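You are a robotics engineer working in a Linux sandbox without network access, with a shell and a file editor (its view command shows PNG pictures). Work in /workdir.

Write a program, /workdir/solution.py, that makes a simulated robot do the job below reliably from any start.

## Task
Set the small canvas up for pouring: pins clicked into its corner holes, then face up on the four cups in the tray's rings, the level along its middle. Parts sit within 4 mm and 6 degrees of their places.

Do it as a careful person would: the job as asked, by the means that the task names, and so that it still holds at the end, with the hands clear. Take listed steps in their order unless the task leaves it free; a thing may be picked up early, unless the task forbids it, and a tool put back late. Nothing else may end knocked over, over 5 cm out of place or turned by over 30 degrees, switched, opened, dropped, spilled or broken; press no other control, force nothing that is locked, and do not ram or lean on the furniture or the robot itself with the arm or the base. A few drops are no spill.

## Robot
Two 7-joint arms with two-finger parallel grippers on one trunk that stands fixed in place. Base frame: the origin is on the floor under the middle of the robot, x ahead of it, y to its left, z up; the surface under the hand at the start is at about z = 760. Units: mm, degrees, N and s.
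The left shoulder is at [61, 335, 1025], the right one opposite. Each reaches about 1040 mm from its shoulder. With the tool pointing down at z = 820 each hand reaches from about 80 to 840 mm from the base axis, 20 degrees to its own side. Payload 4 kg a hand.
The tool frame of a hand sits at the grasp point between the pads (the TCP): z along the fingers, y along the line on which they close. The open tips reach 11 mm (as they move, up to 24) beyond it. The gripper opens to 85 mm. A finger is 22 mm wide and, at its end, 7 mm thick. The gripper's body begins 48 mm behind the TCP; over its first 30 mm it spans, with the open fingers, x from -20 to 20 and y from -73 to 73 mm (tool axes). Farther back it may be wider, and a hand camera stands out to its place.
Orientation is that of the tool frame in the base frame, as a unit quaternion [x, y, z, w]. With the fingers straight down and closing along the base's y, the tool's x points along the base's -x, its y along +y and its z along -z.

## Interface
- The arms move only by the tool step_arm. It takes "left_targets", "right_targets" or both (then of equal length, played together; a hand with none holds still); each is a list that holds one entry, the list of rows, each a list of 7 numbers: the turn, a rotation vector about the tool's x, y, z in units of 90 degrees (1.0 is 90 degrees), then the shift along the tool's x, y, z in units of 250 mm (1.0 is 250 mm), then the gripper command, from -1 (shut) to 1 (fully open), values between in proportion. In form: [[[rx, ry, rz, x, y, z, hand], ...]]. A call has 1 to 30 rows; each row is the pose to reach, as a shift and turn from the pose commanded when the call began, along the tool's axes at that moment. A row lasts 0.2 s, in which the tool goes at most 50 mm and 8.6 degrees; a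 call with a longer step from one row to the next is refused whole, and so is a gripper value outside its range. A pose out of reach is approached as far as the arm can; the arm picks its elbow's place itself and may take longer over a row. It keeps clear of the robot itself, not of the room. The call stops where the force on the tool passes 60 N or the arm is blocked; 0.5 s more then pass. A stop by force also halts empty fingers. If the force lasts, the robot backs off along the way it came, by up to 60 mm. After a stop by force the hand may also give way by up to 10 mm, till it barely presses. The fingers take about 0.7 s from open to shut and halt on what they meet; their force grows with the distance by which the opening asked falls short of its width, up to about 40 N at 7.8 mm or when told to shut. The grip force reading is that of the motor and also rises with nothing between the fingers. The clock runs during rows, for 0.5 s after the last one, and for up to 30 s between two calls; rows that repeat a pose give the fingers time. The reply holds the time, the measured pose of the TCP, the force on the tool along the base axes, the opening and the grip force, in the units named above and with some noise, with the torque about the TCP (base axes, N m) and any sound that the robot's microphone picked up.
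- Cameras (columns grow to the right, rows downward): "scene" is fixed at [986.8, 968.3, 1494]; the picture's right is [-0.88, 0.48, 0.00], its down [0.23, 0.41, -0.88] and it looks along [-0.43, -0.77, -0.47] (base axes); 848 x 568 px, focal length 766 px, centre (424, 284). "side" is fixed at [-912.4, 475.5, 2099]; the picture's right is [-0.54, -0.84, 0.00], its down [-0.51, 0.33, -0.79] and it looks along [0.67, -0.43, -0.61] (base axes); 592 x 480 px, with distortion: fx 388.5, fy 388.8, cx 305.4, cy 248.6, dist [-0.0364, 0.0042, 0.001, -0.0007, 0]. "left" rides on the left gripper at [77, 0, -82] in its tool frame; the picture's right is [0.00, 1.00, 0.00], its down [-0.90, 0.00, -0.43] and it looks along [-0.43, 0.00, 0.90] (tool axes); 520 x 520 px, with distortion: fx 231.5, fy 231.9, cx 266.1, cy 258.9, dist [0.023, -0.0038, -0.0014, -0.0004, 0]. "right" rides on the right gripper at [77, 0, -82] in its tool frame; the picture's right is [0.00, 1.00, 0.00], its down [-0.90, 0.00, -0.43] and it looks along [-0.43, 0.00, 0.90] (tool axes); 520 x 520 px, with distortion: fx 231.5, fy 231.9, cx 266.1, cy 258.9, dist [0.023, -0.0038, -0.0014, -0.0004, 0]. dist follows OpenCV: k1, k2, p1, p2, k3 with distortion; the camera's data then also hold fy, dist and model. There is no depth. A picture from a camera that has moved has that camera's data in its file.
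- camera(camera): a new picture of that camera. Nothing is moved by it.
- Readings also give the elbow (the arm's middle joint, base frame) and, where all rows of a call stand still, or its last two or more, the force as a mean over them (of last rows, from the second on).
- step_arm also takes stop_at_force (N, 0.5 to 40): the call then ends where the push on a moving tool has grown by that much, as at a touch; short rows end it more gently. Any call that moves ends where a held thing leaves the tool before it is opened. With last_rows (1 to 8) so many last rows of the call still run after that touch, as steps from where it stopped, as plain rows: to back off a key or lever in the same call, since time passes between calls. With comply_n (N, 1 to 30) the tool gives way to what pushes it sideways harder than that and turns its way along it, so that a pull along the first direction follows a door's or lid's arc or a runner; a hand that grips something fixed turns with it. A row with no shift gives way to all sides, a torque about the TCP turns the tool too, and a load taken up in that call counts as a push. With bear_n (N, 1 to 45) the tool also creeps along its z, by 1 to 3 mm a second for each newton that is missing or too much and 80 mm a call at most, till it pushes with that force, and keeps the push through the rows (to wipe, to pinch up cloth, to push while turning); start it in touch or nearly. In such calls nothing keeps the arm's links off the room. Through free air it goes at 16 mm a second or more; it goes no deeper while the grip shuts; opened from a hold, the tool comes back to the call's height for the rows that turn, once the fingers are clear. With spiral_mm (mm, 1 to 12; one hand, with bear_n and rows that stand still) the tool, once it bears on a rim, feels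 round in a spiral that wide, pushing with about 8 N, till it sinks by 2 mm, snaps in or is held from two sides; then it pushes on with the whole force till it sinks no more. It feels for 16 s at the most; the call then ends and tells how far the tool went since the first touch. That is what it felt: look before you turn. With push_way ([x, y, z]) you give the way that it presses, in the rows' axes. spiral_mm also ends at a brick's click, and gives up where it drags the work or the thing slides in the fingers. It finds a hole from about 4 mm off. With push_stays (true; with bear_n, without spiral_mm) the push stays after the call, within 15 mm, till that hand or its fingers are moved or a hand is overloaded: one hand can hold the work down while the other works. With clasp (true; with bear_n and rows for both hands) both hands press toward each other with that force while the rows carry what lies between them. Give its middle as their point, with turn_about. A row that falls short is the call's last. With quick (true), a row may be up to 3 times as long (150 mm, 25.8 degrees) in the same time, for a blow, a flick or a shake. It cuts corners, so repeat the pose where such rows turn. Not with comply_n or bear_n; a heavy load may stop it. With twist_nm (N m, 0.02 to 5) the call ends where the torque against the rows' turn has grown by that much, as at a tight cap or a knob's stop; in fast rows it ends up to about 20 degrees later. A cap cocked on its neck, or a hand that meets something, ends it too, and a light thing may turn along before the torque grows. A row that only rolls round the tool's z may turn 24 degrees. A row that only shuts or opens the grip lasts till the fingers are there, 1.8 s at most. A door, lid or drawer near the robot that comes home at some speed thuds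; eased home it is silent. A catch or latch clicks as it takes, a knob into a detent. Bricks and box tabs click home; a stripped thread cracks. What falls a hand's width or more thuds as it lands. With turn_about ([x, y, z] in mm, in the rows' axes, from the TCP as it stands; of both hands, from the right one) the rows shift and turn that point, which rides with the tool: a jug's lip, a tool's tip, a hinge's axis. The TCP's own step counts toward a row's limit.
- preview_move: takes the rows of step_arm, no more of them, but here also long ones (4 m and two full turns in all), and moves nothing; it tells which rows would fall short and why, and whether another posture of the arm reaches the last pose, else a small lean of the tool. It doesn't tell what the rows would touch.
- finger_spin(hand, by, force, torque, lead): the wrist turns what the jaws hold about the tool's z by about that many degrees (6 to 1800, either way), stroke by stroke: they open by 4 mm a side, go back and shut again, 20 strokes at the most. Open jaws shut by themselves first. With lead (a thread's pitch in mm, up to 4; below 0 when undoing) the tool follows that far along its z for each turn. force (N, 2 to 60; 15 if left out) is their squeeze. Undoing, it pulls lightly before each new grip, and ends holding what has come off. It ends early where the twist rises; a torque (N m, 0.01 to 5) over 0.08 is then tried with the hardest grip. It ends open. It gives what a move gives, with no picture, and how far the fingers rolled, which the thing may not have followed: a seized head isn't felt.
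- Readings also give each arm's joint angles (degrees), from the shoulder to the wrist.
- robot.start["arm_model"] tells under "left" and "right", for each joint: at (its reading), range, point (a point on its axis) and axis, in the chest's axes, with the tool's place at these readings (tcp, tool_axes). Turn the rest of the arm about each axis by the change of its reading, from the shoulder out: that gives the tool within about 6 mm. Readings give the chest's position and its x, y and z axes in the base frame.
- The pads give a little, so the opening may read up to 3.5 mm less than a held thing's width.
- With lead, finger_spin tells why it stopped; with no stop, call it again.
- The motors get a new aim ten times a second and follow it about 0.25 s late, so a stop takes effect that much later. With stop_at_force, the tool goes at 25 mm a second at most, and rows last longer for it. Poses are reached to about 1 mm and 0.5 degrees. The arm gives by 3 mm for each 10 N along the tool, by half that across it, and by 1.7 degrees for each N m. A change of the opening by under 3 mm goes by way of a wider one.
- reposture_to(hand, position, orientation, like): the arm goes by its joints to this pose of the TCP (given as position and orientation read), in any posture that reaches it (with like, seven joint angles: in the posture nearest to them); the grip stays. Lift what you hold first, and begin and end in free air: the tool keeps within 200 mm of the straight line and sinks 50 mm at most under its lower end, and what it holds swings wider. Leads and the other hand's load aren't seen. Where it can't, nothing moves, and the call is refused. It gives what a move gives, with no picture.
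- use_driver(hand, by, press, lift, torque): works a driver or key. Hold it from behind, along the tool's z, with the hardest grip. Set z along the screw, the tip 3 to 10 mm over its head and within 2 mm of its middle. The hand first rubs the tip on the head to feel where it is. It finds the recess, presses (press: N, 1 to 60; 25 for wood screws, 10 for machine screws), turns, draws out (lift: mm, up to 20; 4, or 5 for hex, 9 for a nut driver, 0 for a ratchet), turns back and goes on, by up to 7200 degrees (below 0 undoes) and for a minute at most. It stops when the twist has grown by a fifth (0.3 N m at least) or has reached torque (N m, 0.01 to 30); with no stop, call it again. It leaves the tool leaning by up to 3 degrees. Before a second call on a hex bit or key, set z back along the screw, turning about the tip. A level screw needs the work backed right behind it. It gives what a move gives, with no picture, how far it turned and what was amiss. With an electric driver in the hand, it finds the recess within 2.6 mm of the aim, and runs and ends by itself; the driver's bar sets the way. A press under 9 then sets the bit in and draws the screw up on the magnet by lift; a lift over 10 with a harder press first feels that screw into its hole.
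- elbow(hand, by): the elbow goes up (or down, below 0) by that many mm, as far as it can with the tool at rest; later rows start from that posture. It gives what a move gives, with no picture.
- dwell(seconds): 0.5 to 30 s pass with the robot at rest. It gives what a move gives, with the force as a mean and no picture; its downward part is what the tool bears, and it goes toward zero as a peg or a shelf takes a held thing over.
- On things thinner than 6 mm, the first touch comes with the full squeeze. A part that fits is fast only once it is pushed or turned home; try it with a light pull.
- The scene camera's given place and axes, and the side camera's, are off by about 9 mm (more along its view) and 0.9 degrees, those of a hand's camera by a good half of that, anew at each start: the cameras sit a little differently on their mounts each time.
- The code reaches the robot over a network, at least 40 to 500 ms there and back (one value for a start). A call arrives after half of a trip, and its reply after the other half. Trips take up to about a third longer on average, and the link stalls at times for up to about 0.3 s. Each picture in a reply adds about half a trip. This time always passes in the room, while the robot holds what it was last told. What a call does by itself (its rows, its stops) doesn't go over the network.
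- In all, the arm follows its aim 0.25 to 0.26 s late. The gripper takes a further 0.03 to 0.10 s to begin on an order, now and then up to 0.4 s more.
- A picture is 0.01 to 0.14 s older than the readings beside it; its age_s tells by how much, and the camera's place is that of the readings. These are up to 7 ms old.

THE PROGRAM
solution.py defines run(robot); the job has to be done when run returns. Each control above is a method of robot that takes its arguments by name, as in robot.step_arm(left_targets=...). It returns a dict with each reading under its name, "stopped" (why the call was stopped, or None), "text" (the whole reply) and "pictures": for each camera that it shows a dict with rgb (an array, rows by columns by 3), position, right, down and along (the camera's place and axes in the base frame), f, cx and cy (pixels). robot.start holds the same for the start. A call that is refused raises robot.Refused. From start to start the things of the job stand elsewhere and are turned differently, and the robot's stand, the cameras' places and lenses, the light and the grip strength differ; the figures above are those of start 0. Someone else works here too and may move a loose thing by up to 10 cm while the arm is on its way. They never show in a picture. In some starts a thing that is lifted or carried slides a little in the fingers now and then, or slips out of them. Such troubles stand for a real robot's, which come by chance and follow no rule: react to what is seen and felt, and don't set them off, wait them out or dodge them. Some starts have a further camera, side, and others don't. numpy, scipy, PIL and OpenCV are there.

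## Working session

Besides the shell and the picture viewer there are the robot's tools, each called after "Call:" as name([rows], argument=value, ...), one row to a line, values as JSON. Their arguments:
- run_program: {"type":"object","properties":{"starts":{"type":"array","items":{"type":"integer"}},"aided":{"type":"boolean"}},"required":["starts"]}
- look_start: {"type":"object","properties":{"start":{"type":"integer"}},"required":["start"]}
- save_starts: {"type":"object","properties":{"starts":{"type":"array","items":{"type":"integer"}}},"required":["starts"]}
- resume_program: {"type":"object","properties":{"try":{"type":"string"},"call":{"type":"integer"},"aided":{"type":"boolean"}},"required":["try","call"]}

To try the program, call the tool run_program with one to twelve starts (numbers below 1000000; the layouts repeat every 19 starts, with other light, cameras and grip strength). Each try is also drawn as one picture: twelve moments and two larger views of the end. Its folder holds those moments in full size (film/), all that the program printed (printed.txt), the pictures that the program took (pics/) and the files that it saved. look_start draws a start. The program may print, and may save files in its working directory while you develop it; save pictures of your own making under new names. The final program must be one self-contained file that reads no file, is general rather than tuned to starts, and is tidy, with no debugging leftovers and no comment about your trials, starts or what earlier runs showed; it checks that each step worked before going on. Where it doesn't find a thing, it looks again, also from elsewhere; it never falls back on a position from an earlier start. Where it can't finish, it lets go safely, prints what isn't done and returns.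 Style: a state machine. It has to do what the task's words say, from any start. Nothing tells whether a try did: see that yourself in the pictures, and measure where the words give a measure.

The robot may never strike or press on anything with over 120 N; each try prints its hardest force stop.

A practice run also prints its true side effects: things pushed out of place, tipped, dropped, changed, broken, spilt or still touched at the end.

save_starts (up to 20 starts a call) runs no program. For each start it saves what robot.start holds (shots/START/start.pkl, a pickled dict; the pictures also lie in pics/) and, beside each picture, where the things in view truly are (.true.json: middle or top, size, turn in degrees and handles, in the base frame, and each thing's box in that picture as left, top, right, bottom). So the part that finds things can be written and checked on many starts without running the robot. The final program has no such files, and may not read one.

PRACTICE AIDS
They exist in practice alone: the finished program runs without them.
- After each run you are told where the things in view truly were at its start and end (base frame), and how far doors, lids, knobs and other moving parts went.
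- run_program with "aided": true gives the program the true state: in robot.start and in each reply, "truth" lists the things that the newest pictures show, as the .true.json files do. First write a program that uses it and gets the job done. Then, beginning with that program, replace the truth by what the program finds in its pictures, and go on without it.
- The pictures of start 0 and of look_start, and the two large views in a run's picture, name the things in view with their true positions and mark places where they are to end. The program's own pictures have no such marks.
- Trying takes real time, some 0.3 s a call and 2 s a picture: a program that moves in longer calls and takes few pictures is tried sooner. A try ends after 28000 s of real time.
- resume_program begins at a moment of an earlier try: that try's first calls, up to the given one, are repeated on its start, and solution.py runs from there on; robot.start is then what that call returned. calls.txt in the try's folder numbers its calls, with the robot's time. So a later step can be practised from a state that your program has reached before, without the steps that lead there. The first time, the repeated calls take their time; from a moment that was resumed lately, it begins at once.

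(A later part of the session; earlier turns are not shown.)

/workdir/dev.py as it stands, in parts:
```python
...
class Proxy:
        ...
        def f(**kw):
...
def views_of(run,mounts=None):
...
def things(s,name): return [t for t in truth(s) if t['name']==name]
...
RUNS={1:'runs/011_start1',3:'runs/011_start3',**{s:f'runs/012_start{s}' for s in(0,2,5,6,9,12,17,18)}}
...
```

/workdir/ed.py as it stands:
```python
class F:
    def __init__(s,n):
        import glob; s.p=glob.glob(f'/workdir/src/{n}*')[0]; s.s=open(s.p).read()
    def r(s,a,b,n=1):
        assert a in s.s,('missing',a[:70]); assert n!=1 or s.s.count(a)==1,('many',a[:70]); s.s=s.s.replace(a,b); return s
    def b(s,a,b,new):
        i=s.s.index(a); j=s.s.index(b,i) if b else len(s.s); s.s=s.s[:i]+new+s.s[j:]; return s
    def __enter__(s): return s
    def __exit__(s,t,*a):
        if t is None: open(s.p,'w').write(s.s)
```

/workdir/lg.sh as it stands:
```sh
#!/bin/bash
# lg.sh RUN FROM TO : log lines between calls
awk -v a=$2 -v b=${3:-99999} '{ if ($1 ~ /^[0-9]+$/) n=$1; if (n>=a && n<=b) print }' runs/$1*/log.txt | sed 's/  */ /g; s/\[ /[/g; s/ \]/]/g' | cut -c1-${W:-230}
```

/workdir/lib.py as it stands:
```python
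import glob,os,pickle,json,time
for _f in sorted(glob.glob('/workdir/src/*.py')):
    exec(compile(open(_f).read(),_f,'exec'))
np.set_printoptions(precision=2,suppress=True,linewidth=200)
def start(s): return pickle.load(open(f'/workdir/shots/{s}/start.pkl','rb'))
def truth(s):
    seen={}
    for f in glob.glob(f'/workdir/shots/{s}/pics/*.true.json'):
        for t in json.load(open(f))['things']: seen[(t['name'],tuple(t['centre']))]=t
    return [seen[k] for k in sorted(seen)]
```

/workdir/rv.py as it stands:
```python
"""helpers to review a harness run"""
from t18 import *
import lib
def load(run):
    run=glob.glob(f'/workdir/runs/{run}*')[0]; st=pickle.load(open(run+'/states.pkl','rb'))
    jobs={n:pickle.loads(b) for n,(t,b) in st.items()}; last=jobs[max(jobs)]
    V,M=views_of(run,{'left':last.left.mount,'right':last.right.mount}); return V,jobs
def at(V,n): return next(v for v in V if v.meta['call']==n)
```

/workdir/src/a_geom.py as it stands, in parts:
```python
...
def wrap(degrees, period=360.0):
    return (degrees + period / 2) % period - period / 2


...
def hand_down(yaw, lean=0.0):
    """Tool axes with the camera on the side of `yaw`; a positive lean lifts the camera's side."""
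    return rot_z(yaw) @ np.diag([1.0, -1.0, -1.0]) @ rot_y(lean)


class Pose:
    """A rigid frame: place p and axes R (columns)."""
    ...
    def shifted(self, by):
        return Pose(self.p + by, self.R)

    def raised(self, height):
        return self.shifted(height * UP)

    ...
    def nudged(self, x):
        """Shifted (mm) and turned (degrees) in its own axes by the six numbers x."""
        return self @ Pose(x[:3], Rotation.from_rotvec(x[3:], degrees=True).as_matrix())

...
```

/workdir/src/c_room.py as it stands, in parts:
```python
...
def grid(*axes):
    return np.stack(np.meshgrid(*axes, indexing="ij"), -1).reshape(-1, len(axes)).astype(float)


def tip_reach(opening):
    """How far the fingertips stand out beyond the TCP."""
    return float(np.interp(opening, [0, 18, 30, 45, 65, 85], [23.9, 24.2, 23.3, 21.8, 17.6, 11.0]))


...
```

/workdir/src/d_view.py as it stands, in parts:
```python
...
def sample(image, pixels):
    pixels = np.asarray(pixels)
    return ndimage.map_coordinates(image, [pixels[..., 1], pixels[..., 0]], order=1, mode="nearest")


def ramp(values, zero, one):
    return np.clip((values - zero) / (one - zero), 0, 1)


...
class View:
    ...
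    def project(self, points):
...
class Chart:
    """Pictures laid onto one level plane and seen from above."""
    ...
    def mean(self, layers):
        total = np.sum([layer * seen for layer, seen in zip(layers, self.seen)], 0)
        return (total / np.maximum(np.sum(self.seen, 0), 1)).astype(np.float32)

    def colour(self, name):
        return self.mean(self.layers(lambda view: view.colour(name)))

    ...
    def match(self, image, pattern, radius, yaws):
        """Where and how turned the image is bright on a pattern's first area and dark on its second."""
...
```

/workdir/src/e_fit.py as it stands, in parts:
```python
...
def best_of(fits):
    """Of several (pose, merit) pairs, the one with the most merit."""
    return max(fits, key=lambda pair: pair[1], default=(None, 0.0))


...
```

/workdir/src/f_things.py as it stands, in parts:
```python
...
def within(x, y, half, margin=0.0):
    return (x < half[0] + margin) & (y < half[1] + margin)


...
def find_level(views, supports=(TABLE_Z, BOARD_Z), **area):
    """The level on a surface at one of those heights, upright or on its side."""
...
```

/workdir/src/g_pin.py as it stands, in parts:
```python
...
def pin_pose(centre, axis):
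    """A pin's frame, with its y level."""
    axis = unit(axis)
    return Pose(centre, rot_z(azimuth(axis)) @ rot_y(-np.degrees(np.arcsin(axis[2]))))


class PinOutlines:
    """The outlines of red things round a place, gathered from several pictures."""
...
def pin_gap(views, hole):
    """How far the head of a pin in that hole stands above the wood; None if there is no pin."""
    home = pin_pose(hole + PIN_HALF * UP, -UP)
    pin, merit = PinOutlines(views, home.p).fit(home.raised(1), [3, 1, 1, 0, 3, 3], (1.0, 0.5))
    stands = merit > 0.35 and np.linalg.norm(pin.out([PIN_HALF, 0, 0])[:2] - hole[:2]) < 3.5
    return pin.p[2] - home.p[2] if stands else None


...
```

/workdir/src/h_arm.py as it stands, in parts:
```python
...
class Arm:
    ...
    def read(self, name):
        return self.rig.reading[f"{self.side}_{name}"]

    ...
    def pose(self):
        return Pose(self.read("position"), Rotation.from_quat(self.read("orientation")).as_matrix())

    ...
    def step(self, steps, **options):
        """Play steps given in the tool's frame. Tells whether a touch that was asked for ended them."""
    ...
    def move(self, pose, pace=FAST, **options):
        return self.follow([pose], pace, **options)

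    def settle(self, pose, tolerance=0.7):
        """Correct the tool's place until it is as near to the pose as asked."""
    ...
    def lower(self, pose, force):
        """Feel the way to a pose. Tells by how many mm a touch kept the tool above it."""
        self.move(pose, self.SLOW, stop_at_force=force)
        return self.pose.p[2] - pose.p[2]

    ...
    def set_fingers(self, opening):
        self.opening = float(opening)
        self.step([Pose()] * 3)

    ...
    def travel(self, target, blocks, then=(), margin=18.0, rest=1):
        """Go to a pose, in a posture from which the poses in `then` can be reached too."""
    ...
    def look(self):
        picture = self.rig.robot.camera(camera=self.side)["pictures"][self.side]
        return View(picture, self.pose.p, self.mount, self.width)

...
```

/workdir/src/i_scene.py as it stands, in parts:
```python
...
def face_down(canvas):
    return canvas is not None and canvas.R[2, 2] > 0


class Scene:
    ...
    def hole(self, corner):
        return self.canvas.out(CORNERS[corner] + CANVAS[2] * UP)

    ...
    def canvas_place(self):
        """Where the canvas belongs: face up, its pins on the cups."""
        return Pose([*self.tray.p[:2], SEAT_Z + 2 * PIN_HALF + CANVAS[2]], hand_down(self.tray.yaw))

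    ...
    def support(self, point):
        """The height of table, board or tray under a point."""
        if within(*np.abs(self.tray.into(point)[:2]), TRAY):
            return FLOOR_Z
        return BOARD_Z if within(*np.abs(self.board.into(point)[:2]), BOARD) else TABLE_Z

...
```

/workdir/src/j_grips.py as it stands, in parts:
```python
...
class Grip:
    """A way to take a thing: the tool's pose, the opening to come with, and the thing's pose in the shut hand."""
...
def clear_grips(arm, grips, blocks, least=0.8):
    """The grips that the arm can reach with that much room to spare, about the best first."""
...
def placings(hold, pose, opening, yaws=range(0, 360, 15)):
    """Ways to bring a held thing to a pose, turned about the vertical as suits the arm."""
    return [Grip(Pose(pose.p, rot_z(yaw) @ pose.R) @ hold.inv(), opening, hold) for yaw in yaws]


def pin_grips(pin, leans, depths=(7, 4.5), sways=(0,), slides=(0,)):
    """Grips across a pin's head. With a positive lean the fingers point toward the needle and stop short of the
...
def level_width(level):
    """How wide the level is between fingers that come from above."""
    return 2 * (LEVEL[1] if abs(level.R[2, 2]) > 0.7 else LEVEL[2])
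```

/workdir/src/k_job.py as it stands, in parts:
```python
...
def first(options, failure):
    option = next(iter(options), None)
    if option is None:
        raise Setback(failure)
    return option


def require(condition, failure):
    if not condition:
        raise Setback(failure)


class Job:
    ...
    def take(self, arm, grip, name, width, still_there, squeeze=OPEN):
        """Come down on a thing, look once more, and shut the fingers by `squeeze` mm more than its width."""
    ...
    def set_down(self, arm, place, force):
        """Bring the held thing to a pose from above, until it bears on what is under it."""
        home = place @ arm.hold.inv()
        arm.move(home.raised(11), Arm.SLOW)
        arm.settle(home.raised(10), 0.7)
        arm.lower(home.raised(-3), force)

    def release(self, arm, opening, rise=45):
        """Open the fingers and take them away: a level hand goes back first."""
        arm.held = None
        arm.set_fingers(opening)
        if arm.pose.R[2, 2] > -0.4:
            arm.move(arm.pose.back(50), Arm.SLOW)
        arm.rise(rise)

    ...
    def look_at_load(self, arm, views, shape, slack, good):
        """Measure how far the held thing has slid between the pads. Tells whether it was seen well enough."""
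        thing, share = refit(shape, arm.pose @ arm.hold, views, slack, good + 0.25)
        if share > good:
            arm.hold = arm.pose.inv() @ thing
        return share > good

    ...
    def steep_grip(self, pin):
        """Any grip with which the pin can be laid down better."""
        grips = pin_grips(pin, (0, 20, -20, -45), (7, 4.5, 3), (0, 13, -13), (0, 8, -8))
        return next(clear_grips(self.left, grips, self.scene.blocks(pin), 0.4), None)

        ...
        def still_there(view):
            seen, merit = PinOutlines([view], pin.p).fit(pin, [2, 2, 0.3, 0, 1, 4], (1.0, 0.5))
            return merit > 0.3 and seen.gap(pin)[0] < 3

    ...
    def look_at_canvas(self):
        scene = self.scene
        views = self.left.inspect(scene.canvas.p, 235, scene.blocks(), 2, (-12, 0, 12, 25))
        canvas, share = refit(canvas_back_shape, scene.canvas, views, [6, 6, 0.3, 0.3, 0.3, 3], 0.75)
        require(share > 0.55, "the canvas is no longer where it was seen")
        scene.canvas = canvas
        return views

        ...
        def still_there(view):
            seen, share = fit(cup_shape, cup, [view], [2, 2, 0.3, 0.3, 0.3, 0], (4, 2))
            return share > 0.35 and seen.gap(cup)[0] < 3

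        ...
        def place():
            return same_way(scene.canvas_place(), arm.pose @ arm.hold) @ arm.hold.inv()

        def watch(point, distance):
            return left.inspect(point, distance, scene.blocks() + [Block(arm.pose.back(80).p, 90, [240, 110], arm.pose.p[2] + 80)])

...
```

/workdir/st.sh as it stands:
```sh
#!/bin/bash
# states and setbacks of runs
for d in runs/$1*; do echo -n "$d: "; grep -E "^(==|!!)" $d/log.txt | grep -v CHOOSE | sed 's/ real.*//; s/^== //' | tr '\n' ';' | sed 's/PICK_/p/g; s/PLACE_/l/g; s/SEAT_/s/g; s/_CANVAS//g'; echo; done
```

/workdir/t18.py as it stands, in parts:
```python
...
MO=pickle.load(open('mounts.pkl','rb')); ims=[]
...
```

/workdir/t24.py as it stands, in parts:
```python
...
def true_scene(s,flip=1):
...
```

View /workdir/v/a.png

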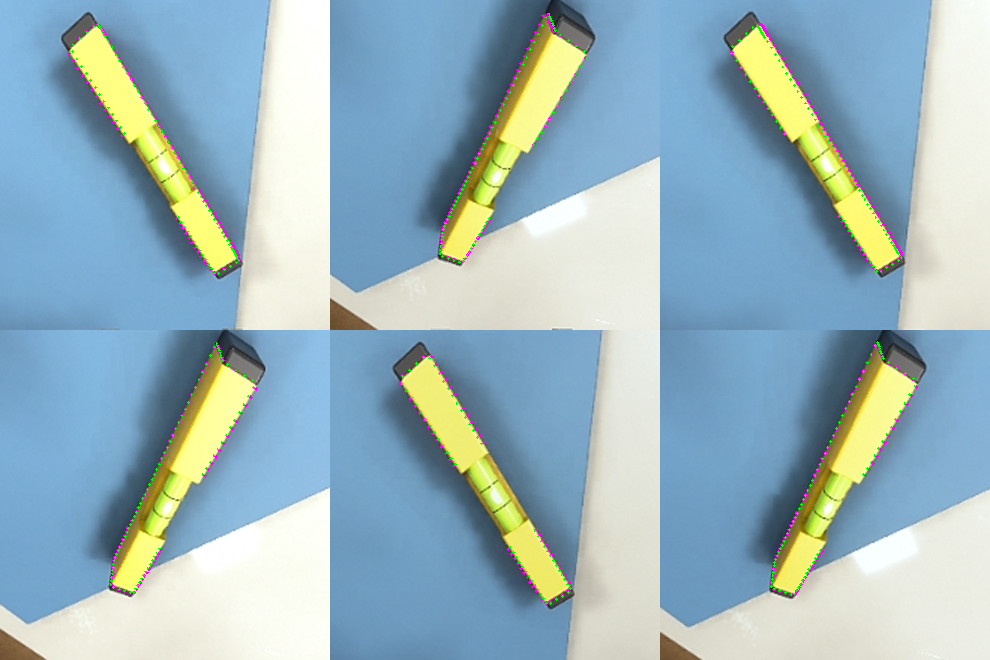

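```bash
cd /workdir; python - <<'E'
from ed import F
with F('d') as f: f.r('''"yellow": lambda: ramp(warmth, 0.45, 0.6) * ramp(hue, 0.62, 0.72),''','''"yellow": lambda: ramp(warmth, 0.22, 0.36) * ramp(hue, 0.62, 0.72) * ramp(warmth + hue, 1.1, 1.25),''')
with F('f') as f: f.r("    if score < 0.35:\n","    if score < 0.22:\n")
with F('g') as f:
    f.b("def pin_gap","def pin_block",'''def pin_in_hole(views, hole):
    """The pose of the pin that stands in that hole, however deep; None if there is none."""
    start = pin_pose(hole + (PIN_HALF + 2) * UP, -UP)
    pin, merit = PinOutlines(views, start.p).fit(start, [5, 1.5, 1.5, 0, 6, 6], (2.0, 1.0, 0.5))
    foot = pin.p + (hole[2] - pin.p[2]) / pin.R[2, 0] * pin.R[:, 0]
    return pin if merit > 0.35 and np.linalg.norm(foot - hole) < 4 else None


''')
with F('j') as f:
    f.r('''    """A way to take a thing: the tool's pose, the opening to come with, and the thing's pose in the shut hand."""''','''    """A way to take a thing: the tool's pose, the opening to come with, the thing's pose in the shut hand,
    its width there, and by how much less than that the fingers are told to shut."""''')
    f.r("    merit: float = 0.0\n","    merit: float = 0.0\n    width: float = 0.0\n    squeeze: float = OPEN\n")
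    f.r("opening, tool.inv(), merit + cost)\n","opening, tool.inv(), merit + cost, 2 * PIN_RADIUS)\n")
    f.r("def pin_presses",'''def pin_end_grips(pin):
    """Grips between knob and needle, for a pin that lies close alongside something."""
    for yaw, lean, aside, opening in product((90, -90), (0, 12, -12, 24, -24), (0, 3.5, -3.5, 6, -6), (52, 45)):
        R, length = hand_down(yaw, lean), PIN_HALF + PIN_TIP
        tips = np.array([(PIN_TIP - PIN_HALF) / 2, aside, 11 * abs(np.sin(np.radians(lean))) - 7])
        tool = Pose(tips - tip_reach(length) * R[:, 2], R)
        yield Grip(pin @ tool, opening, tool.inv(), 0.5 * opening - 20 - abs(aside) - 0.3 * abs(lean), length, 5)


def pin_presses''')
    f.r("0.3 * opening - 0.35 * lean)","0.3 * opening - 0.35 * lean, 2 * CUP_TOP + 6.5, 5)")
    f.r("0.5 * opening - 0.4 * abs(lean))","0.5 * opening - 0.4 * abs(lean), BAR)")
    f.r("-0.5 * abs(swing))","-0.5 * abs(swing), 2 * CANVAS[2])")
    f.r("tool.inv() @ level, merit)","tool.inv() @ level, merit, level_width(level))")
with F('k') as f:
    f.b("    def take(self","    def placing",'''    def take(self, arm, grip, name, still_there):
        """Come down on a thing, look once more, and shut the fingers on it."""
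        arm.opening = grip.opening
        arm.travel(grip.tool.raised(45), self.scene.blocks(), then=[grip.tool], rest=2)
        require(still_there(arm.look()), f"the {name} has moved")
        require(arm.lower(grip.tool.raised(14), 5) < 4, f"something is in the way to the {name}")
        arm.settle(grip.tool.raised(14))
        require(arm.lower(grip.tool, 4) < 3, f"the fingers don't get round the {name}")
        arm.settle(grip.tool, 1.0)
        self.shut(arm, name, grip, Pose((grip.tool @ grip.hold).p, arm.pose.R @ grip.hold.R))

    def shut(self, arm, name, grip, thing):
        """Shut the fingers on a thing; they draw it to their middle."""
        arm.set_fingers(max(0.0, grip.width - grip.squeeze))
        require(abs(arm.width - grip.width + 1) < 3.5 and arm.width > arm.opening + 2, f"the fingers missed the {name}")
        arm.held, arm.hold, arm.grasp_width = name, arm.pose.inv() @ thing, arm.width
        arm.hold.p[1] = grip.hold.p[1]

''')
    f.r('"pin", 2 * PIN_RADIUS, still_there','"pin", still_there').r('"cup", 2 * CUP_TOP + 6.5, still_there, 5','"cup", still_there').r('"canvas", BAR,','"canvas",').r('"level", level_width(level),','"level",')
    f.r('self.shut(arm, "canvas", canvas, 2 * CANVAS[2])','self.shut(arm, "canvas", grip, canvas)')
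    f.r("if pin_gap(views, scene.hole(corner)) is not None}","if pin_in_hole(views, scene.hole(corner))}")
    f.b('''        grips = pin_grips(pin, (0, 20''',"    def pick_pin",'''        across = list(pin_grips(pin, (0, 20, -20, -45), (7, 4.5, 3), (0, 13, -13), (0, 8, -8)))
        lengthwise, blocks = list(pin_end_grips(pin)), self.scene.blocks(pin)
        return next((grip for least in (1.2, 0.3) for grips in (across, lengthwise)
                     for grip in clear_grips(self.left, grips, blocks, least)), None)

''')
    f.r("        blocks = scene.blocks()\n\n        def layings","        blocks, opening = scene.blocks(), max(30, arm.width + 12)\n\n        def layings")
    f.r("placings(arm.hold, pin, 30, [0])","placings(arm.hold, pin, opening, [0])").r("        self.release(arm, 30)\n        scene.pins.append(pin)","        self.release(arm, opening)\n        scene.pins.append(pin)")
    f.r("[0.5, 0.3, 2, 0, 3, 0.3], 0.6)","[0.5, 1.5, 2, 0, 4, 6], 0.6)")
    f.b("        if arm.lower(home.raised(-4), 8)","        scene.filled.add(corner)",'''        try:
            if arm.lower(home.raised(-4), 7) - 4 > needle - 3.5:
                arm.step([Pose()] * 3, bear_n=9, spiral_mm=4, push_way=(arm.pose.R.T @ -UP).tolist())
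            entered = arm.pose.p[2] - home.p[2] < needle - 3.5
            if entered and self.rig.snaps == snaps:
                arm.lower(home.raised(-20), 14)
        except Setback:
            self.release(arm, 30)       # a needle that is in its hole would lift the canvas along
            raise
        require(entered, "the needle doesn't find its hole")
''')
    f.b("        gap = pin_gap(self.look_at_canvas(), scene.hole(corner))\n        require(gap is not None, ","        press = first(",'''        pin = pin_in_hole(self.look_at_canvas(), scene.hole(corner))
        require(pin, "the pin isn't in its hole")
        knob = pin.out([-PIN_HALF, 0, 0])
''')
    f.b("            gap = pin_gap(","        self.clicked.add(corner)",'''            pin = pin_in_hole(self.look_at_canvas(), scene.hole(corner))
            require(pin and pin.p[2] - PIN_HALF - scene.hole(corner)[2] < 1.5, "the pin doesn't click home")
''')
with F('h') as f: f.r("        for _ in range(6):\n            distance, angle = self.pose.gap(pose)\n            if distance <= tolerance and angle <= 0.6:","        for attempt in range(6):\n            distance, angle = self.pose.gap(pose)\n            if distance <= tolerance + 0.1 * attempt and angle <= 0.6 + 0.1 * attempt:")
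E
cat > t36.py <<'E'
from rv import *
from t24 import arms
V,J=load('021_start5'); j=J[max(k for k in J if J[k].state.name=='PICK_PIN')]; j.rig.reading=j.rig.reading
p=j.scene.pins[0]; t=time.time(); g=j.steep_grip(p); print(g and (g.width,g.opening,g.merit,g.hold.p),time.time()-t)
for run in('021_start1','021_start6','018_start0'):
    V,J=load(run); L=[v for v in V if v.tag=='PICK_LEVEL']
    for w in(V[:8],L[:2],L[2:4]):
        if w: P=find_level(w); print(run,P and (P.p,P.yaw))
for s,run in RUNS.items():
    V,M=views_of(run,MO[s]); t=things(s,'pocket level')[0]
    for tag in('survey','level0'):
        P=find_level([v for v in V if v.tag==tag]); print(s,P and ((P.p-t['centre']).round(1),round(wrap(P.yaw-t['yaw'],180),1)),end=' ')
    print()
E
python t36.py
```

```text
(38.0, 52, np.float64(15.3924587077536), array([-0. ,  6. , 15.5])) 1.679440975189209
021_start1 (array([ 599.5 , -425.07,  782.89]), 34.01612478277043)
021_start1 (array([ 597.33, -426.42,  775.04]), 34.07846396420172)
021_start1 (array([ 597.81, -424.02,  783.22]), 34.412225812711625)
021_start6 (array([ 419.55, -147.27,  783.49]), 96.11258432942728)
021_start6 (array([ 419.25, -147.78,  783.  ]), 96.40959658756843)
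021_start6 (array([598.05,  25.64, 783.02]), 89.38023122089422)
018_start0 (array([ 490.46, -362.86,  783.33]), 113.73625513606164)
1 (array([ 0.6, -0.3,  0.2]), -0.4) 1 (array([ 0.6, -0.2,  0.9]), 0.3) 
3 (array([ 0.6, -1.3,  7. ]), 0.2) 3 (array([-0.8,  0.6,  0.6]), 0.1) 
0 (array([-0.2, -0.1,  0.4]), -0.6) 0 (array([ 0.9,  3.6, -7.9]), -0.3) 
2 (array([-0.6, -0.3,  0.4]), 0.5) 2 (array([ 0.5,  0.9, -0.1]), 0.1) 
5 (array([ 0.6, -0. , -0.1]), 0.1) 5 (array([ 0.8, -0.6, -0.4]), 0.2) 
6 (array([-1.2,  0.6,  0.5]), -0.1) 6 (array([-0.6,  0.5,  0.3]), -0.1) 
9 (array([-0.2,  0. ,  0.7]), -0.1) 9 (array([ 1.2, -0.8, -7.9]), -0.1) 
12 (array([ 0.2, -0. ,  0.2]), 0.3) 12 (array([ 0.6, -0.2,  0. ]), 0.1) 
17 (array([0.8, 0.1, 0.6]), -0.5) 17 (array([ 0.2, -0.3,  0.5]), -0.3) 
18 (array([-0.8,  0.7, -0.2]), 0.1) 18 (array([-0.5, -0. , -0.1]), 0.4) 
```

```bash
cd /workdir; ./st.sh 021_start[16]; n=$(grep -m1 "LAY_LEVEL real" runs/021_start6/log.txt | awk '{print $2}'); W=150 ./lg.sh 021_start6 $n $((n+18)) | grep -v camera
```

```text
runs/021_start1: 0 SURVEY;52 pPIN;66 sPIN;85 pPIN;100 sPIN;115 pPIN;128 sPIN;146 pPIN;160 TURN_PIN;166 pPIN;180 sPIN;200 pCUP;213 lCUP;223 pCUP;233 lCUP;244 pCUP;254 lCUP;266 pCUP;280 lCUP;292 LIFT;305 PASS;318 LAY;339 CHECK;346 pLEVEL;!! pLEVEL: the level is no longer where it was seen;351 RECOVER;354 SURVEY;374 pLEVEL;!! pLEVEL: the level is no longer where it was seen;378 RECOVER;381 SURVEY;401 pLEVEL;411 LAY_LEVEL;420 CHECK;427 FINISH;!! The canvas is set up for pouring.;END 429;
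runs/021_start6: 0 SURVEY;51 pPIN;64 sPIN;84 PRESS_PIN;92 pPIN;112 sPIN;131 pPIN;145 TURN_PIN;151 pPIN;165 sPIN;180 pPIN;196 TURN_PIN;201 pPIN;217 sPIN;236 pCUP;252 lCUP;269 pCUP;281 lCUP;293 pCUP;304 lCUP;316 pCUP;328 lCUP;343 LIFT;356 PASS;370 LAY;393 CHECK;400 pLEVEL;416 LAY_LEVEL;422 CHECK;431 pLEVEL;444 LAY_LEVEL;451 CHECK;459 FINISH;!! The canvas is set up for pouring.;END 462;
416 step r 2 t853 [419.5 -148.2 819.4] yaw-84 z0 F [0.7 0.4 -0.7] w 18.0 42.9 [45 33 26 114 -22 38 -89] 
== 416 LAY_LEVEL real 639
417 step r 21 t858 [603.9 -3.7 917.9] yaw-91 z1 F [0. 0.1 -0.5] w 18.0 42.8 [42 52 29 52 -22 80 -110] 
 T held level err(own axes) [0.78 0.01 0.2] true yaw/tilt -91.0 0 mine <604.0 -3.8 905.8 y89.0 e0.3 z0.3>
 > refit level_shape from <604.0 -3.8 905.8 y89.0 e0.3 z0.3> [<603.9 -3.8 906.2 y89.0 e-0.3 z0.3> 0.85]
419 step r 3 t860 [606.2 -2.5 900.] yaw-91 z1 F [0.7 0.4 -0.4] w 18.0 42.6 [42 53 29 53 -23 78 -110] 
420 step r 3 t862 [607.3 -1.7 891.2] yaw-91 z0 F [0. 0.3 0.7] w 18.0 42.8 [42 54 28 54 -23 77 -110] 3 : as much as was asked 
421 step r 3 t864 [607.2 -1.8 891.3] yaw-91 z0 F [-0.1 0. 0.] w 39.7 0.1 [42 54 28 54 -23 77 -110] 
422 step r 3 t865 [606.3 -3.3 943.5] yaw-91 z1 F [-0.1 -0.5 0.4] w 39.7 0.0 [41 51 29 48 -22 84 -111] 
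== 422 CHECK real 650
423 step r 12 t868 [494.6 -224. 1005.5] yaw-45 z4 F [-0.2 -0.1 -0.1] w 39.7 0.1 [25 21 20 89 -12 72 -48] 
424 step r 11 t872 [400.9 -408.1 1059.1] yaw0 z0 F [0. 0. 0.4] w 39.7 0.1 [5 6 21 98 -2 76 16] 
425 step l 12 t875 [567.4 31.5 1032.2] yaw-40 z0 F [0.6 -0.8 0.6] w 50.3 0.1 [28 41 -7 50 5 90 7] 
427 step l 14 t879 [511.5 75.1 994.] yaw-40 z25 F [0. 0.2 -0.1] w 50.3 0.0 [16 17 -12 103 -3 37 15] 
429 step l 13 t883 [551.8 21.3 1018.2] yaw-100 z15 F [0.3 -0.8 -0.7] w 50.3 0.1 [26 31 -19 73 21 67 53] 
430 step l 12 t886 [582.6 -20.7 1036.3] yaw-140 z25 F [0.1 0.1 0.2] w 50.3 0.0 [39 45 -18 48 38 89 87] 
 > refit canvas_face_shape from <606.1 -2.9 854.3 y89.1 e-0.0 z179.8> [<606.0 -2.9 854.3 y89.1 e-0.1 z179.8> 0.96]
 > find_level <607.3 -0.8 879.0 y88.9 e-0.4 z0.4>
== 431 CHOOSE real 665
== 431 PICK_LEVEL real 665
432 step l 14 t891 [460.8 266.7 1052.8] yaw-50 z11 F [-0.3 1. -0.1] w 50.1 0.1 [14 15 -4 89 12 78 30] 
433 step l 13 t894 [401.5 410.9 1061.4] yaw0 z0 F [-0.4 0.7 0.2] w 50.1 0.1 [-4 6 11 97 -1 77 15] 
434 step r 12 t898 [564.8 -38.1 1010.] yaw40 z0 F [0.4 0.7 -0.] w 39.7 0.1 [31 40 3 55 -2 85 11] 
```

```bash
cd /workdir; python - <<'E'
from ed import F
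with F('f') as f:
    f.r("FLOOR_Z + 47.2 ","FLOOR_Z + 47.7 ")
    f.b("def find_level",None,'''def find_level(views, support, centre=(620, 0), **area):
    """The level, upright or on its side, and its merit. `support` gives the height of the surface under a place."""
    def bar(x, y):
        return within(x, y, [70, 11]), within(x, y, [90, 36]) & ~within(x, y, [76, 24])

    chart = Chart(views, support(np.array([*centre, 0])) + LEVEL[2], centre, **area)
    score, guess = chart.match(chart.colour("yellow"), bar, 100, range(0, 180, 4))
    vial, fits = grid(range(-16, 17, 4), [0], [9]), []
    for half, roll in ((LEVEL[2], 0), (LEVEL[1], 90), (LEVEL[1], -90)) if score > 0.22 else ():
        start = guess.nudged([0, 0, support(guess.p) + half - guess.p[2], roll, 0, 0])
        slack = [8, 6, 0.7, 0.3, 1.5, 2] if roll == 0 else [8, 0.7, 6, 0.3, 2, 1.5]
        pose, share = fit(level_shape, start, views, slack, (12, 6, 3, 2))
        greens = [sample(view.colour("green"), view.project(pose.out(vial))).mean() for view in views]
        fits.append((pose, share + np.mean(sorted(greens)[-2:])))
    return best_of(fits)


''')
with F('k') as f:
    f.b('''        canvas = self.scene.canvas
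        on_top''',"    def level_step",'''        canvas, finds = self.scene.canvas, [find_level(views, self.scene.support, **area)]
        if canvas and not face_down(canvas):
            finds.append(find_level(views, lambda _: canvas.p[2] + CANVAS[2], canvas.p[:2], half=(130, 130)))
        level, merit = best_of(finds)
        return level if merit > 0.65 else None

''')
    f.b("    def set_down","    def release",'''    def set_down(self, arm, place, force, tolerance):
        """Bring the held thing to a pose from above, until it bears on what is under it. Tells how high it stays."""
        home = place @ arm.hold.inv()
        arm.move(home.raised(11), Arm.SLOW)
        arm.settle(home.raised(10))
        for tries_left in (3, 2, 1, 0):
            arm.lower(home.raised(-3), force)
            if np.linalg.norm((arm.pose.p - home.p)[:2]) < tolerance or not tries_left:
                return arm.pose.p[2] - home.p[2]
            arm.move(home.shifted([0, 0, max(arm.pose.p[2] - home.p[2], 0) + 6]), Arm.SLOW)

''')
    f.r("        self.set_down(arm, place, 3)\n","        self.set_down(arm, place, 3, 1.8)\n").r("self.set_down(arm, place, 1)\n","self.set_down(arm, place, 1, 3.0)\n").r("self.set_down(arm, place, 1.5)\n","self.set_down(arm, place, 1.5, 1.4)\n")
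    f.b("        arm.travel(place().raised(26)","        scene.canvas = arm.pose @ arm.hold",'''        arm.travel(place().raised(26), scene.blocks(), margin=10)
        for _ in range(3):
            before = arm.hold
            require(self.look_at_load(arm, watch(scene.canvas_place().p, 260), canvas_face_shape, [4, 4, 2, 2, 2, 3], 0.5),
                    "the canvas isn't where the fingers took it")
            if max(before.gap(arm.hold)) < 1.5:
                break
            arm.move(place().raised(14), Arm.SLOW)
        require(self.set_down(arm, place() @ arm.hold, 1.5, 1.4) < 6, "something is in the way of the canvas")
''')
E
cat > t36.py <<'E'
from rv import *
from t24 import true_scene
def go(w,s,t):
    P,q=find_level(w,true_scene(s).support); print(s,P and ((P.p-t['centre']).round(1),round(wrap(P.yaw-t['yaw'],180),1),round(float(q),2)),end=' ')
for run,s in(('021_start1',1),('021_start6',6),('021_start3',3),('020_start4',4)):
    V,J=load(run) if s!=4 else (None,None)
    if V is None: continue
    L=[v for v in V if v.tag=='PICK_LEVEL']
    for w in(V[:8],L[:2]):
        if w: go(w,s,things(s,'pocket level')[0])
    print()
for s,run in RUNS.items():
    V,M=views_of(run,MO[s]); t=things(s,'pocket level')[0]
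    for tag in('survey','level0'): go([v for v in V if v.tag==tag],s,t)
    print()
E
python t36.py
```

```text
1 (array([ 0.5, -1.1, -0.2]), -0.0, 1.8) 1 (array([-1.2, -0. ,  0.4]), 0.4, 1.13) 
6 (array([-0.3, -0.2,  0.9]), 0.0, 1.84) 6 (array([-0.7, -0.8, -0. ]), 0.4, 1.78) 
3 (array([-1.1,  2. ,  1.6]), 0.4, 1.76) 
1 (array([ 0.6, -0.3,  0.2]), -0.5, 1.59) 1 (array([ 0.7, -0.2,  1.2]), 0.3, 1.5) 
3 (array([-1.1,  1.1,  0.9]), -0.0, 1.62) 3 (array([-0.7,  0.7,  0.8]), 0.1, 1.73) 
0 (array([-0.1, -0.1,  0.6]), -0.6, 1.66) 0 (array([0.4, 0.9, 0. ]), -0.7, 1.34) 
2 (array([-0.5,  0.3,  0.8]), 0.4, 1.59) 2 (array([ 0.5,  0.9, -0.2]), 0.1, 1.34) 
5 (array([ 0.6, -0. , -0.1]), 0.1, 1.84) 5 (array([ 0.4, -0.6, -0.3]), 0.9, 1.69) 
6 (array([-1.1,  0.6,  0.8]), -0.1, 1.65) 6 (array([-0.5,  0.5,  0.4]), -0.0, 1.43) 
9 (array([-0.2,  0.1,  0.9]), -0.0, 1.6) 9 (array([ 0.4,  0.1, -0.1]), 0.2, 1.38) 
12 (array([ 0.2, -0. ,  0.2]), 0.4, 1.73) 12 (array([ 0.5, -0.2,  0. ]), 0.1, 1.79) 
17 (array([0.9, 0. , 0.7]), -0.5, 1.83) 17 (array([ 0.1, -0.4,  0.8]), -0.3, 1.65) 
18 (array([-0.9,  0.7, -0.3]), 0.2, 1.63) 18 (array([-0.5, -0.1, -0.1]), 0.4, 1.53) 
```

Call:
run_program(starts=[3,5,7,8,9,10], aided=true)

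```text
start 3: the program ran to its end; ended at 841 s after 458 calls; force stops 0; side effects: none; picture: runs/022_start3/film.png
truly, at the start (base frame, mm): drip tray middle [620.0, 50.0, 776.0], turned -90.0 degrees; riser cup middle [527.0, -166.0, 793.0], turned -142.0 degrees; riser cup middle [544.0, -350.0, 790.0], turned -96.0 degrees; riser cup middle [696.0, -156.0, 793.0], turned -133.0 degrees; riser cup middle [729.0, -341.0, 791.0], turned -52.0 degrees; small canvas middle [670.0, 326.0, 777.0], turned 93.0 degrees; pocket level middle [386.0, -33.0, 769.0], turned -103.0 degrees; giant push pin middle [450.0, 277.0, 777.0], turned -1.0 degrees; giant push pin middle [419.0, 472.0, 769.0], turned 49.0 degrees; giant push pin middle [535.0, 332.0, 777.0], turned -126.0 degrees; giant push pin middle [461.0, -33.0, 777.0], turned -30.0 degrees; blue work board middle [585.0, 50.0, 764.0], turned -90.0 degrees; cork block middle [485.0, 310.0, 776.0], turned -90.0 degrees; teal paint bottle middle [874.0, 142.0, 870.0], turned -91.0 degrees; gold paint bottle middle [873.0, 97.0, 870.0], turned -91.0 degrees; cream paint bottle middle [874.0, 53.0, 870.0], turned -91.0 degrees
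truly, at the end (base frame, mm): drip tray middle [620.0, 50.0, 776.0], turned -90.0 degrees; riser cup middle [681.0, -35.0, 797.0], turned -143.0 degrees; riser cup middle [560.0, -35.0, 797.0], turned -96.0 degrees; riser cup middle [680.0, 135.0, 797.0], turned -133.0 degrees; riser cup middle [559.0, 135.0, 797.0], turned -52.0 degrees; small canvas middle [620.0, 51.0, 855.0], turned 90.0 degrees; pocket level middle [620.0, 52.0, 879.0], turned 90.0 degrees; cork block middle [485.0, 310.0, 776.0], turned -90.0 degrees; pour stand leaflet middle [578.0, 722.0, 893.0], turned -59.0 degrees
87 PICK_PIN: the pin has moved
326 PASS_CANVAS: the left arm stopped in row 9 (left hand): the held thing left the tool; the commanded pose is now the measured one
458 The canvas is set up for pouring.
calls 458 setbacks 2 real 1085

start 5: the program ran to its end; ended at 756 s after 378 calls; force stops 0; side effects: none; picture: runs/022_start5/film.png
truly, at the start (base frame, mm): drip tray middle [670.0, 50.0, 776.0], turned -90.0 degrees; riser cup middle [452.0, 1.0, 790.0], turned 37.0 degrees; riser cup middle [640.0, -212.0, 793.0], turned -5.0 degrees; riser cup middle [756.0, -145.0, 793.0], turned -23.0 degrees; riser cup middle [730.0, -271.0, 793.0], turned -116.0 degrees; small canvas middle [704.0, 358.0, 777.0], turned 12.0 degrees; pocket level middle [507.0, -288.0, 783.0], turned -170.0 degrees; giant push pin middle [516.0, 414.0, 777.0], turned -71.0 degrees; giant push pin middle [466.0, 182.0, 773.0], turned -90.0 degrees; giant push pin middle [638.0, 214.0, 777.0], turned 46.0 degrees; giant push pin middle [461.0, 221.0, 771.0], turned -132.0 degrees; cork block middle [535.0, 310.0, 776.0], turned -90.0 degrees; blue work board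 middle [635.0, 50.0, 764.0], turned -90.0 degrees
truly, at the end (base frame, mm): drip tray middle [670.0, 50.0, 776.0], turned -90.0 degrees; riser cup middle [731.0, -36.0, 797.0], turned -53.0 degrees; riser cup middle [610.0, 136.0, 797.0], turned -5.0 degrees; riser cup middle [731.0, 135.0, 797.0], turned -24.0 degrees; riser cup middle [610.0, -36.0, 797.0], turned -116.0 degrees; small canvas middle [670.0, 50.0, 855.0], turned 90.0 degrees; pocket level middle [672.0, 49.0, 879.0], turned 90.0 degrees; giant push pin middle [730.0, -35.0, 839.0], turned -73.0 degrees; giant push pin middle [730.0, 136.0, 839.0], turned 97.0 degrees; giant push pin middle [610.0, -35.0, 839.0], turned -97.0 degrees; giant push pin middle [610.0, 136.0, 839.0], turned -167.0 degrees; cork block middle [535.0, 310.0, 776.0], turned -90.0 degrees; pour stand leaflet middle [636.0, 705.0, 893.0], turned -58.0 degrees
378 The canvas is set up for pouring.
calls 378 setbacks 0 real 957

start 7: the program ran to its end; ended at 676 s after 364 calls; force stops 0; side effects: none; picture: runs/022_start7/film.png
truly, at the start (base frame, mm): drip tray middle [670.0, 0.0, 776.0], turned -90.0 degrees; riser cup middle [647.0, -228.0, 793.0], turned -136.0 degrees; riser cup middle [631.0, -358.0, 793.0], turned -152.0 degrees; riser cup middle [778.0, -200.0, 793.0], turned -135.0 degrees; riser cup middle [740.0, -310.0, 793.0], turned 120.0 degrees; small canvas middle [695.0, 273.0, 777.0], turned -90.0 degrees; pocket level middle [504.0, -252.0, 783.0], turned -34.0 degrees; giant push pin middle [490.0, 42.0, 777.0], turned 11.0 degrees; giant push pin middle [590.0, 407.0, 769.0], turned 151.0 degrees; giant push pin middle [484.0, 151.0, 777.0], turned -43.0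 degrees; giant push pin middle [521.0, -49.0, 777.0], turned -3.0 degrees; cork block middle [535.0, 260.0, 776.0], turned -90.0 degrees; blue work board middle [635.0, 0.0, 764.0], turned -90.0 degrees
truly, at the end (base frame, mm): drip tray middle [670.0, 0.0, 776.0], turned -90.0 degrees; riser cup middle [729.0, -85.0, 797.0], turned -137.0 degrees; riser cup middle [610.0, -86.0, 797.0], turned -153.0 degrees; riser cup middle [731.0, 86.0, 797.0], turned -135.0 degrees; riser cup middle [610.0, 86.0, 797.0], turned 120.0 degrees; small canvas middle [671.0, 0.0, 855.0], turned -90.0 degrees; pocket level middle [671.0, -1.0, 879.0], turned 89.0 degrees; cork block middle [535.0, 260.0, 776.0], turned -90.0 degrees; pour stand leaflet middle [643.0, 682.0, 893.0], turned -61.0 degrees
364 The canvas is set up for pouring.
calls 364 setbacks 0 real 875

start 8: the program ran to its end; ended at 847 s after 412 calls; force stops 0; side effects: none; picture: runs/022_start8/film.png
truly, at the start (base frame, mm): drip tray middle [635.0, 8.0, 776.0], turned -89.0 degrees; riser cup middle [460.0, 24.0, 793.0], turned -92.0 degrees; riser cup middle [408.0, -266.0, 791.0], turned 118.0 degrees; riser cup middle [681.0, -229.0, 793.0], turned -120.0 degrees; riser cup middle [686.0, -346.0, 793.0], turned 60.0 degrees; small canvas middle [645.0, 273.0, 777.0], turned -90.0 degrees; pocket level middle [497.0, -354.0, 783.0], turned 93.0 degrees; giant push pin middle [537.0, 329.0, 777.0], turned -172.0 degrees; giant push pin middle [409.0, -5.0, 769.0], turned -177.0 degrees; giant push pin middle [409.0, 107.0, 769.0], turned 5.0 degrees; giant push pin middle [406.0, 231.0, 771.0], turned 88.0 degrees; cork block middle [485.0, 260.0, 776.0], turned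 -90.0 degrees; blue work board middle [585.0, 0.0, 764.0], turned -90.0 degrees
truly, at the end (base frame, mm): drip tray middle [635.0, 8.0, 776.0], turned -89.0 degrees; riser cup middle [694.0, 94.0, 797.0], turned -137.0 degrees; riser cup middle [574.0, 93.0, 797.0], turned 103.0 degrees; riser cup middle [696.0, -76.0, 797.0], turned -121.0 degrees; riser cup middle [576.0, -79.0, 797.0], turned 60.0 degrees; small canvas middle [635.0, 8.0, 855.0], turned -89.0 degrees; pocket level middle [636.0, 10.0, 879.0], turned 91.0 degrees; giant push pin middle [574.0, 93.0, 839.0], turned 20.0 degrees; giant push pin middle [694.0, 95.0, 840.0], turned 3.0 degrees; giant push pin middle [577.0, -78.0, 839.0], turned -3.0 degrees; cork block middle [485.0, 260.0, 776.0], turned -90.0 degrees; pour stand leaflet middle [583.0, 670.0, 893.0], turned -58.0 degrees
175 TURN_PIN: the left arm stopped in row 15 (left hand): the held thing left the tool; the commanded pose is now the measured one
412 The canvas is set up for pouring.
calls 412 setbacks 1 real 1074

start 9: the program ran to its end; ended at 941 s after 470 calls; force stops 0; side effects: none; picture: runs/022_start9/film.png
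truly, at the start (base frame, mm): drip tray middle [620.0, 0.0, 776.0], turned -90.0 degrees; riser cup middle [571.0, -283.0, 793.0], turned 51.0 degrees; riser cup middle [589.0, -374.0, 793.0], turned 174.0 degrees; riser cup middle [690.0, -215.0, 793.0], turned 50.0 degrees; riser cup middle [690.0, -310.0, 793.0], turned 120.0 degrees; small canvas middle [642.0, 292.0, 777.0], turned -14.0 degrees; pocket level middle [432.0, -85.0, 783.0], turned 94.0 degrees; giant push pin middle [480.0, 95.0, 777.0], turned 65.0 degrees; giant push pin middle [404.0, 59.0, 779.0], turned -97.0 degrees; giant push pin middle [403.0, 313.0, 769.0], turned 159.0 degrees; giant push pin middle [400.0, 162.0, 769.0], turned 19.0 degrees; blue work board middle [585.0, 0.0, 764.0], turned -90.0 degrees; cork block middle [485.0, 260.0, 776.0], turned -90.0 degrees
truly, at the end (base frame, mm): drip tray middle [620.0, 0.0, 776.0], turned -90.0 degrees; riser cup middle [680.0, -87.0, 797.0], turned 51.0 degrees; riser cup middle [559.0, -86.0, 797.0], turned 173.0 degrees; riser cup middle [679.0, 85.0, 797.0], turned 65.0 degrees; riser cup middle [559.0, 85.0, 797.0], turned 113.0 degrees; small canvas middle [621.0, 1.0, 855.0], turned -90.0 degrees; pocket level middle [622.0, 1.0, 879.0], turned 89.0 degrees; giant push pin middle [562.0, 87.0, 839.0], turned 93.0 degrees; giant push pin middle [560.0, -84.0, 839.0], turned -48.0 degrees; giant push pin middle [682.0, 86.0, 839.0], turned 161.0 degrees; cork block middle [485.0, 260.0, 776.0], turned -90.0 degrees; pour stand leaflet middle [577.0, 652.0, 893.0], turned -60.0 degrees
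291 PICK_CUP: the cup has moved
470 The canvas is set up for pouring.
calls 470 setbacks 1 real 1143

start 10: the program ran to its end; ended at 867 s after 436 calls; force stops 0; side effects: none; picture: runs/022_start10/film.png
truly, at the start (base frame, mm): drip tray middle [610.0, -82.0, 776.0], turned -89.0 degrees; riser cup middle [443.0, -174.0, 793.0], turned 45.0 degrees; riser cup middle [589.0, -486.0, 790.0], turned -79.0 degrees; riser cup middle [704.0, -290.0, 793.0], turned -180.0 degrees; riser cup middle [684.0, -392.0, 793.0], turned 121.0 degrees; small canvas middle [674.0, 241.0, 777.0], turned -3.0 degrees; pocket level middle [467.0, -412.0, 783.0], turned 97.0 degrees; giant push pin middle [523.0, 105.0, 777.0], turned -88.0 degrees; giant push pin middle [516.0, 188.0, 777.0], turned 25.0 degrees; giant push pin middle [426.0, -35.0, 777.0], turned 67.0 degrees; giant push pin middle [420.0, -104.0, 777.0], turned -7.0 degrees; cork block middle [473.0, 176.0, 776.0], turned -89.0 degrees; blue work board middle [575.0, -83.0, 764.0], turned -89.0 degrees; teal paint bottle middle [874.0, -8.0, 870.0], turned -91.0 degrees; gold paint bottle middle [873.0, -52.0, 870.0], turned -91.0 degrees; cream paint bottle middle [874.0, -97.0, 870.0], turned -91.0 degrees
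truly, at the end (base frame, mm): drip tray middle [610.0, -82.0, 776.0], turned -89.0 degrees; riser cup middle [671.0, 5.0, 797.0], turned 48.0 degrees; riser cup middle [551.0, -168.0, 797.0], turned -79.0 degrees; riser cup middle [671.0, -168.0, 797.0], turned 179.0 degrees; riser cup middle [548.0, 3.0, 797.0], turned 121.0 degrees; small canvas middle [610.0, -82.0, 856.0], turned -89.0 degrees; pocket level middle [610.0, -81.0, 880.0], turned 91.0 degrees; giant push pin middle [551.0, -168.0, 839.0], turned -38.0 degrees; giant push pin middle [671.0, -166.0, 840.0], turned 140.0 degrees; giant push pin middle [668.0, 5.0, 839.0], turned 84.0 degrees; giant push pin middle [548.0, 3.0, 840.0], turned 131.0 degrees; pour stand leaflet middle [579.0, 578.0, 893.0], turned -63.0 degrees; cork block middle [473.0, 176.0, 776.0], turned -89.0 degrees
truly, parts that move: dryer switch slides from 0 (shut) to 16 (open) mm: -0 at the start, -0 to -0 on the way, -0 at the end; dark blue paint bottle nozzle turns from 0 (shut) to 180 (open) degrees: 0 at the start, 0 to 0 on the way, 0 at the end
198 PICK_CUP: the cup is no longer where it was seen
260 PLACE_CUP: the right arm stopped in row 7 (right hand): the held thing left the tool; the commanded pose is now the measured one
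436 The canvas is set up for pouring.
calls 436 setbacks 2 real 1083
```

```bash
cd /workdir; cat > ev.py <<'E'
"""events of runs: setbacks with the calls before, and true moves of things around them"""
import sys,glob,pickle,re,numpy as np
for d in sorted(glob.glob(f'/workdir/runs/{sys.argv[1]}*')):
    L=open(d+'/log.txt').read().split('\n'); V=pickle.load(open(d+'/views.pkl','rb')); n=0
    for i,l in enumerate(L):
        m=re.match(r'(\d+) ',l)
        if m: n=int(m[1])
        if l.startswith('!!') and 'set up' not in l:
            print(d[14:],n,l[3:70])
            for x in [x for x in L[max(0,i-8):i] if 'camera' not in x and not x.startswith('==')][-2:]: print('     ',re.sub(r' +',' ',re.sub(r'\[[-\d ]+\] ?(?=\d|$| )','',x))[:150])
            def known(vs):
                out=[]
                for v in vs:
                    for t in v['truth'] or []:
                        if t['name'].split()[-1] in('pin','cup','canvas','level','tray') and not any(np.linalg.norm(np.subtract(t['centre'],o['centre']))<3 and t['name']==o['name'] for o in out): out.append(t)
                return out
            before=known([v for v in V if v['call']<n-(3 if 'moved' in l or 'longer' in l else 0)-4*('longer' in l)]); after=known([v for v in V if v['call']>n][:8])
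            print('      new:',[(t['name'].split()[-1],[int(c) for c in t['centre']],t['tilt']) for t in after if not any(np.linalg.norm(np.subtract(t['centre'],o['centre']))<3 for o in before)])
E
python ev.py 022
```

```text
022_start10 198 PICK_CUP: the cup is no longer where it was seen
      197 step r 10 t406 [ 443.3 -173.2 928.5] yaw60 z25 F [ 0.1 -0. 0.4] w 85.4 0.2 
       > fit_cup [<441.0 -178.0 796.7 y0.5 e13.3 z13.9> 0.10]
      new: [('pin', [588, 300, 793], 1)]
022_start10 260 PLACE_CUP: the right arm stopped in row 7 (right hand): the held th
      259 step r 2 t516 [ 704. -291. 846.4] yaw-0 z0 F [ 0.3 0.9 -0.2] w 47.7 16.3 
      260 step r 17 t518 [ 693.3 -248.7 861.3] yaw-1 z3 F [-0.2 1. 0. ] w 42.9 0.0 7 : the held thing left the tool 
      new: [('cup', [760, -675, 816], 0)]
022_start3 87 PICK_PIN: the pin has moved
      86 step l 6 t190 [452.1 -51.3 839.5] yaw-120 z46 F [ 0.1 -0.3 -0.1] w 32.5 0.1 
       > fit from <458.5 -38.1 776.6 y59.5 e0.9 z0.9> [<458.2 -37.7 776.7 y60.3 e0.9 z0.9> 0.00]
      new: [('pin', [485, 26, 777], 91)]
022_start3 326 PASS_CANVAS: the left arm stopped in row 9 (left hand): the held th
      325 step l 3 t602 [608.7 324.8 808.6] yaw-87 z0 F [ 0.6 0.1 -1.6] w 32.4 31.6 
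      326 step l 12 t604 [568. 307.9 919.4] yaw-89 z1 F [ 0.4 -1.6 1.5] w 0.0 23.9 9 : the held thing left the tool 
      new: [('canvas', [651, 324, 777], 0), ('pin', [588, 408, 793], 1), ('pin', [714, 241, 794], 1), ('pin', [594, 236, 793], 1), ('pin', [708, 412, 793], 0)]
022_start8 175 TURN_PIN: the left arm stopped in row 15 (left hand): the held thin
      174 step l 15 t380 [423.5 105.9 835.9] yaw-26 z10 F [ 0.3 0.1 -0.2] w 17.4 35.8 
      175 step l 15 t384 [447.7 93.3 836.2] yaw42 z9 F [0.1 0.3 0.7] w 0.0 26.8 15 : the held thing left the tool 
      new: [('pin', [433, 103, 777], 91)]
022_start9 291 PICK_CUP: the cup has moved
      290 step r 19 t587 [ 690.5 -310.5 866.7] yaw0 z0 F [ 0.2 0.3 -0.1] w 72.5 0.0 
       > fit cup_shape from <689.8 -310.5 794.3 y0.0 e0.0 z0.0> [<689.8 -310.5 794.3 y0.0 e0.0 z0.0> 0.00]
      new: [('cup', [651, -217, 793], 0)]
```

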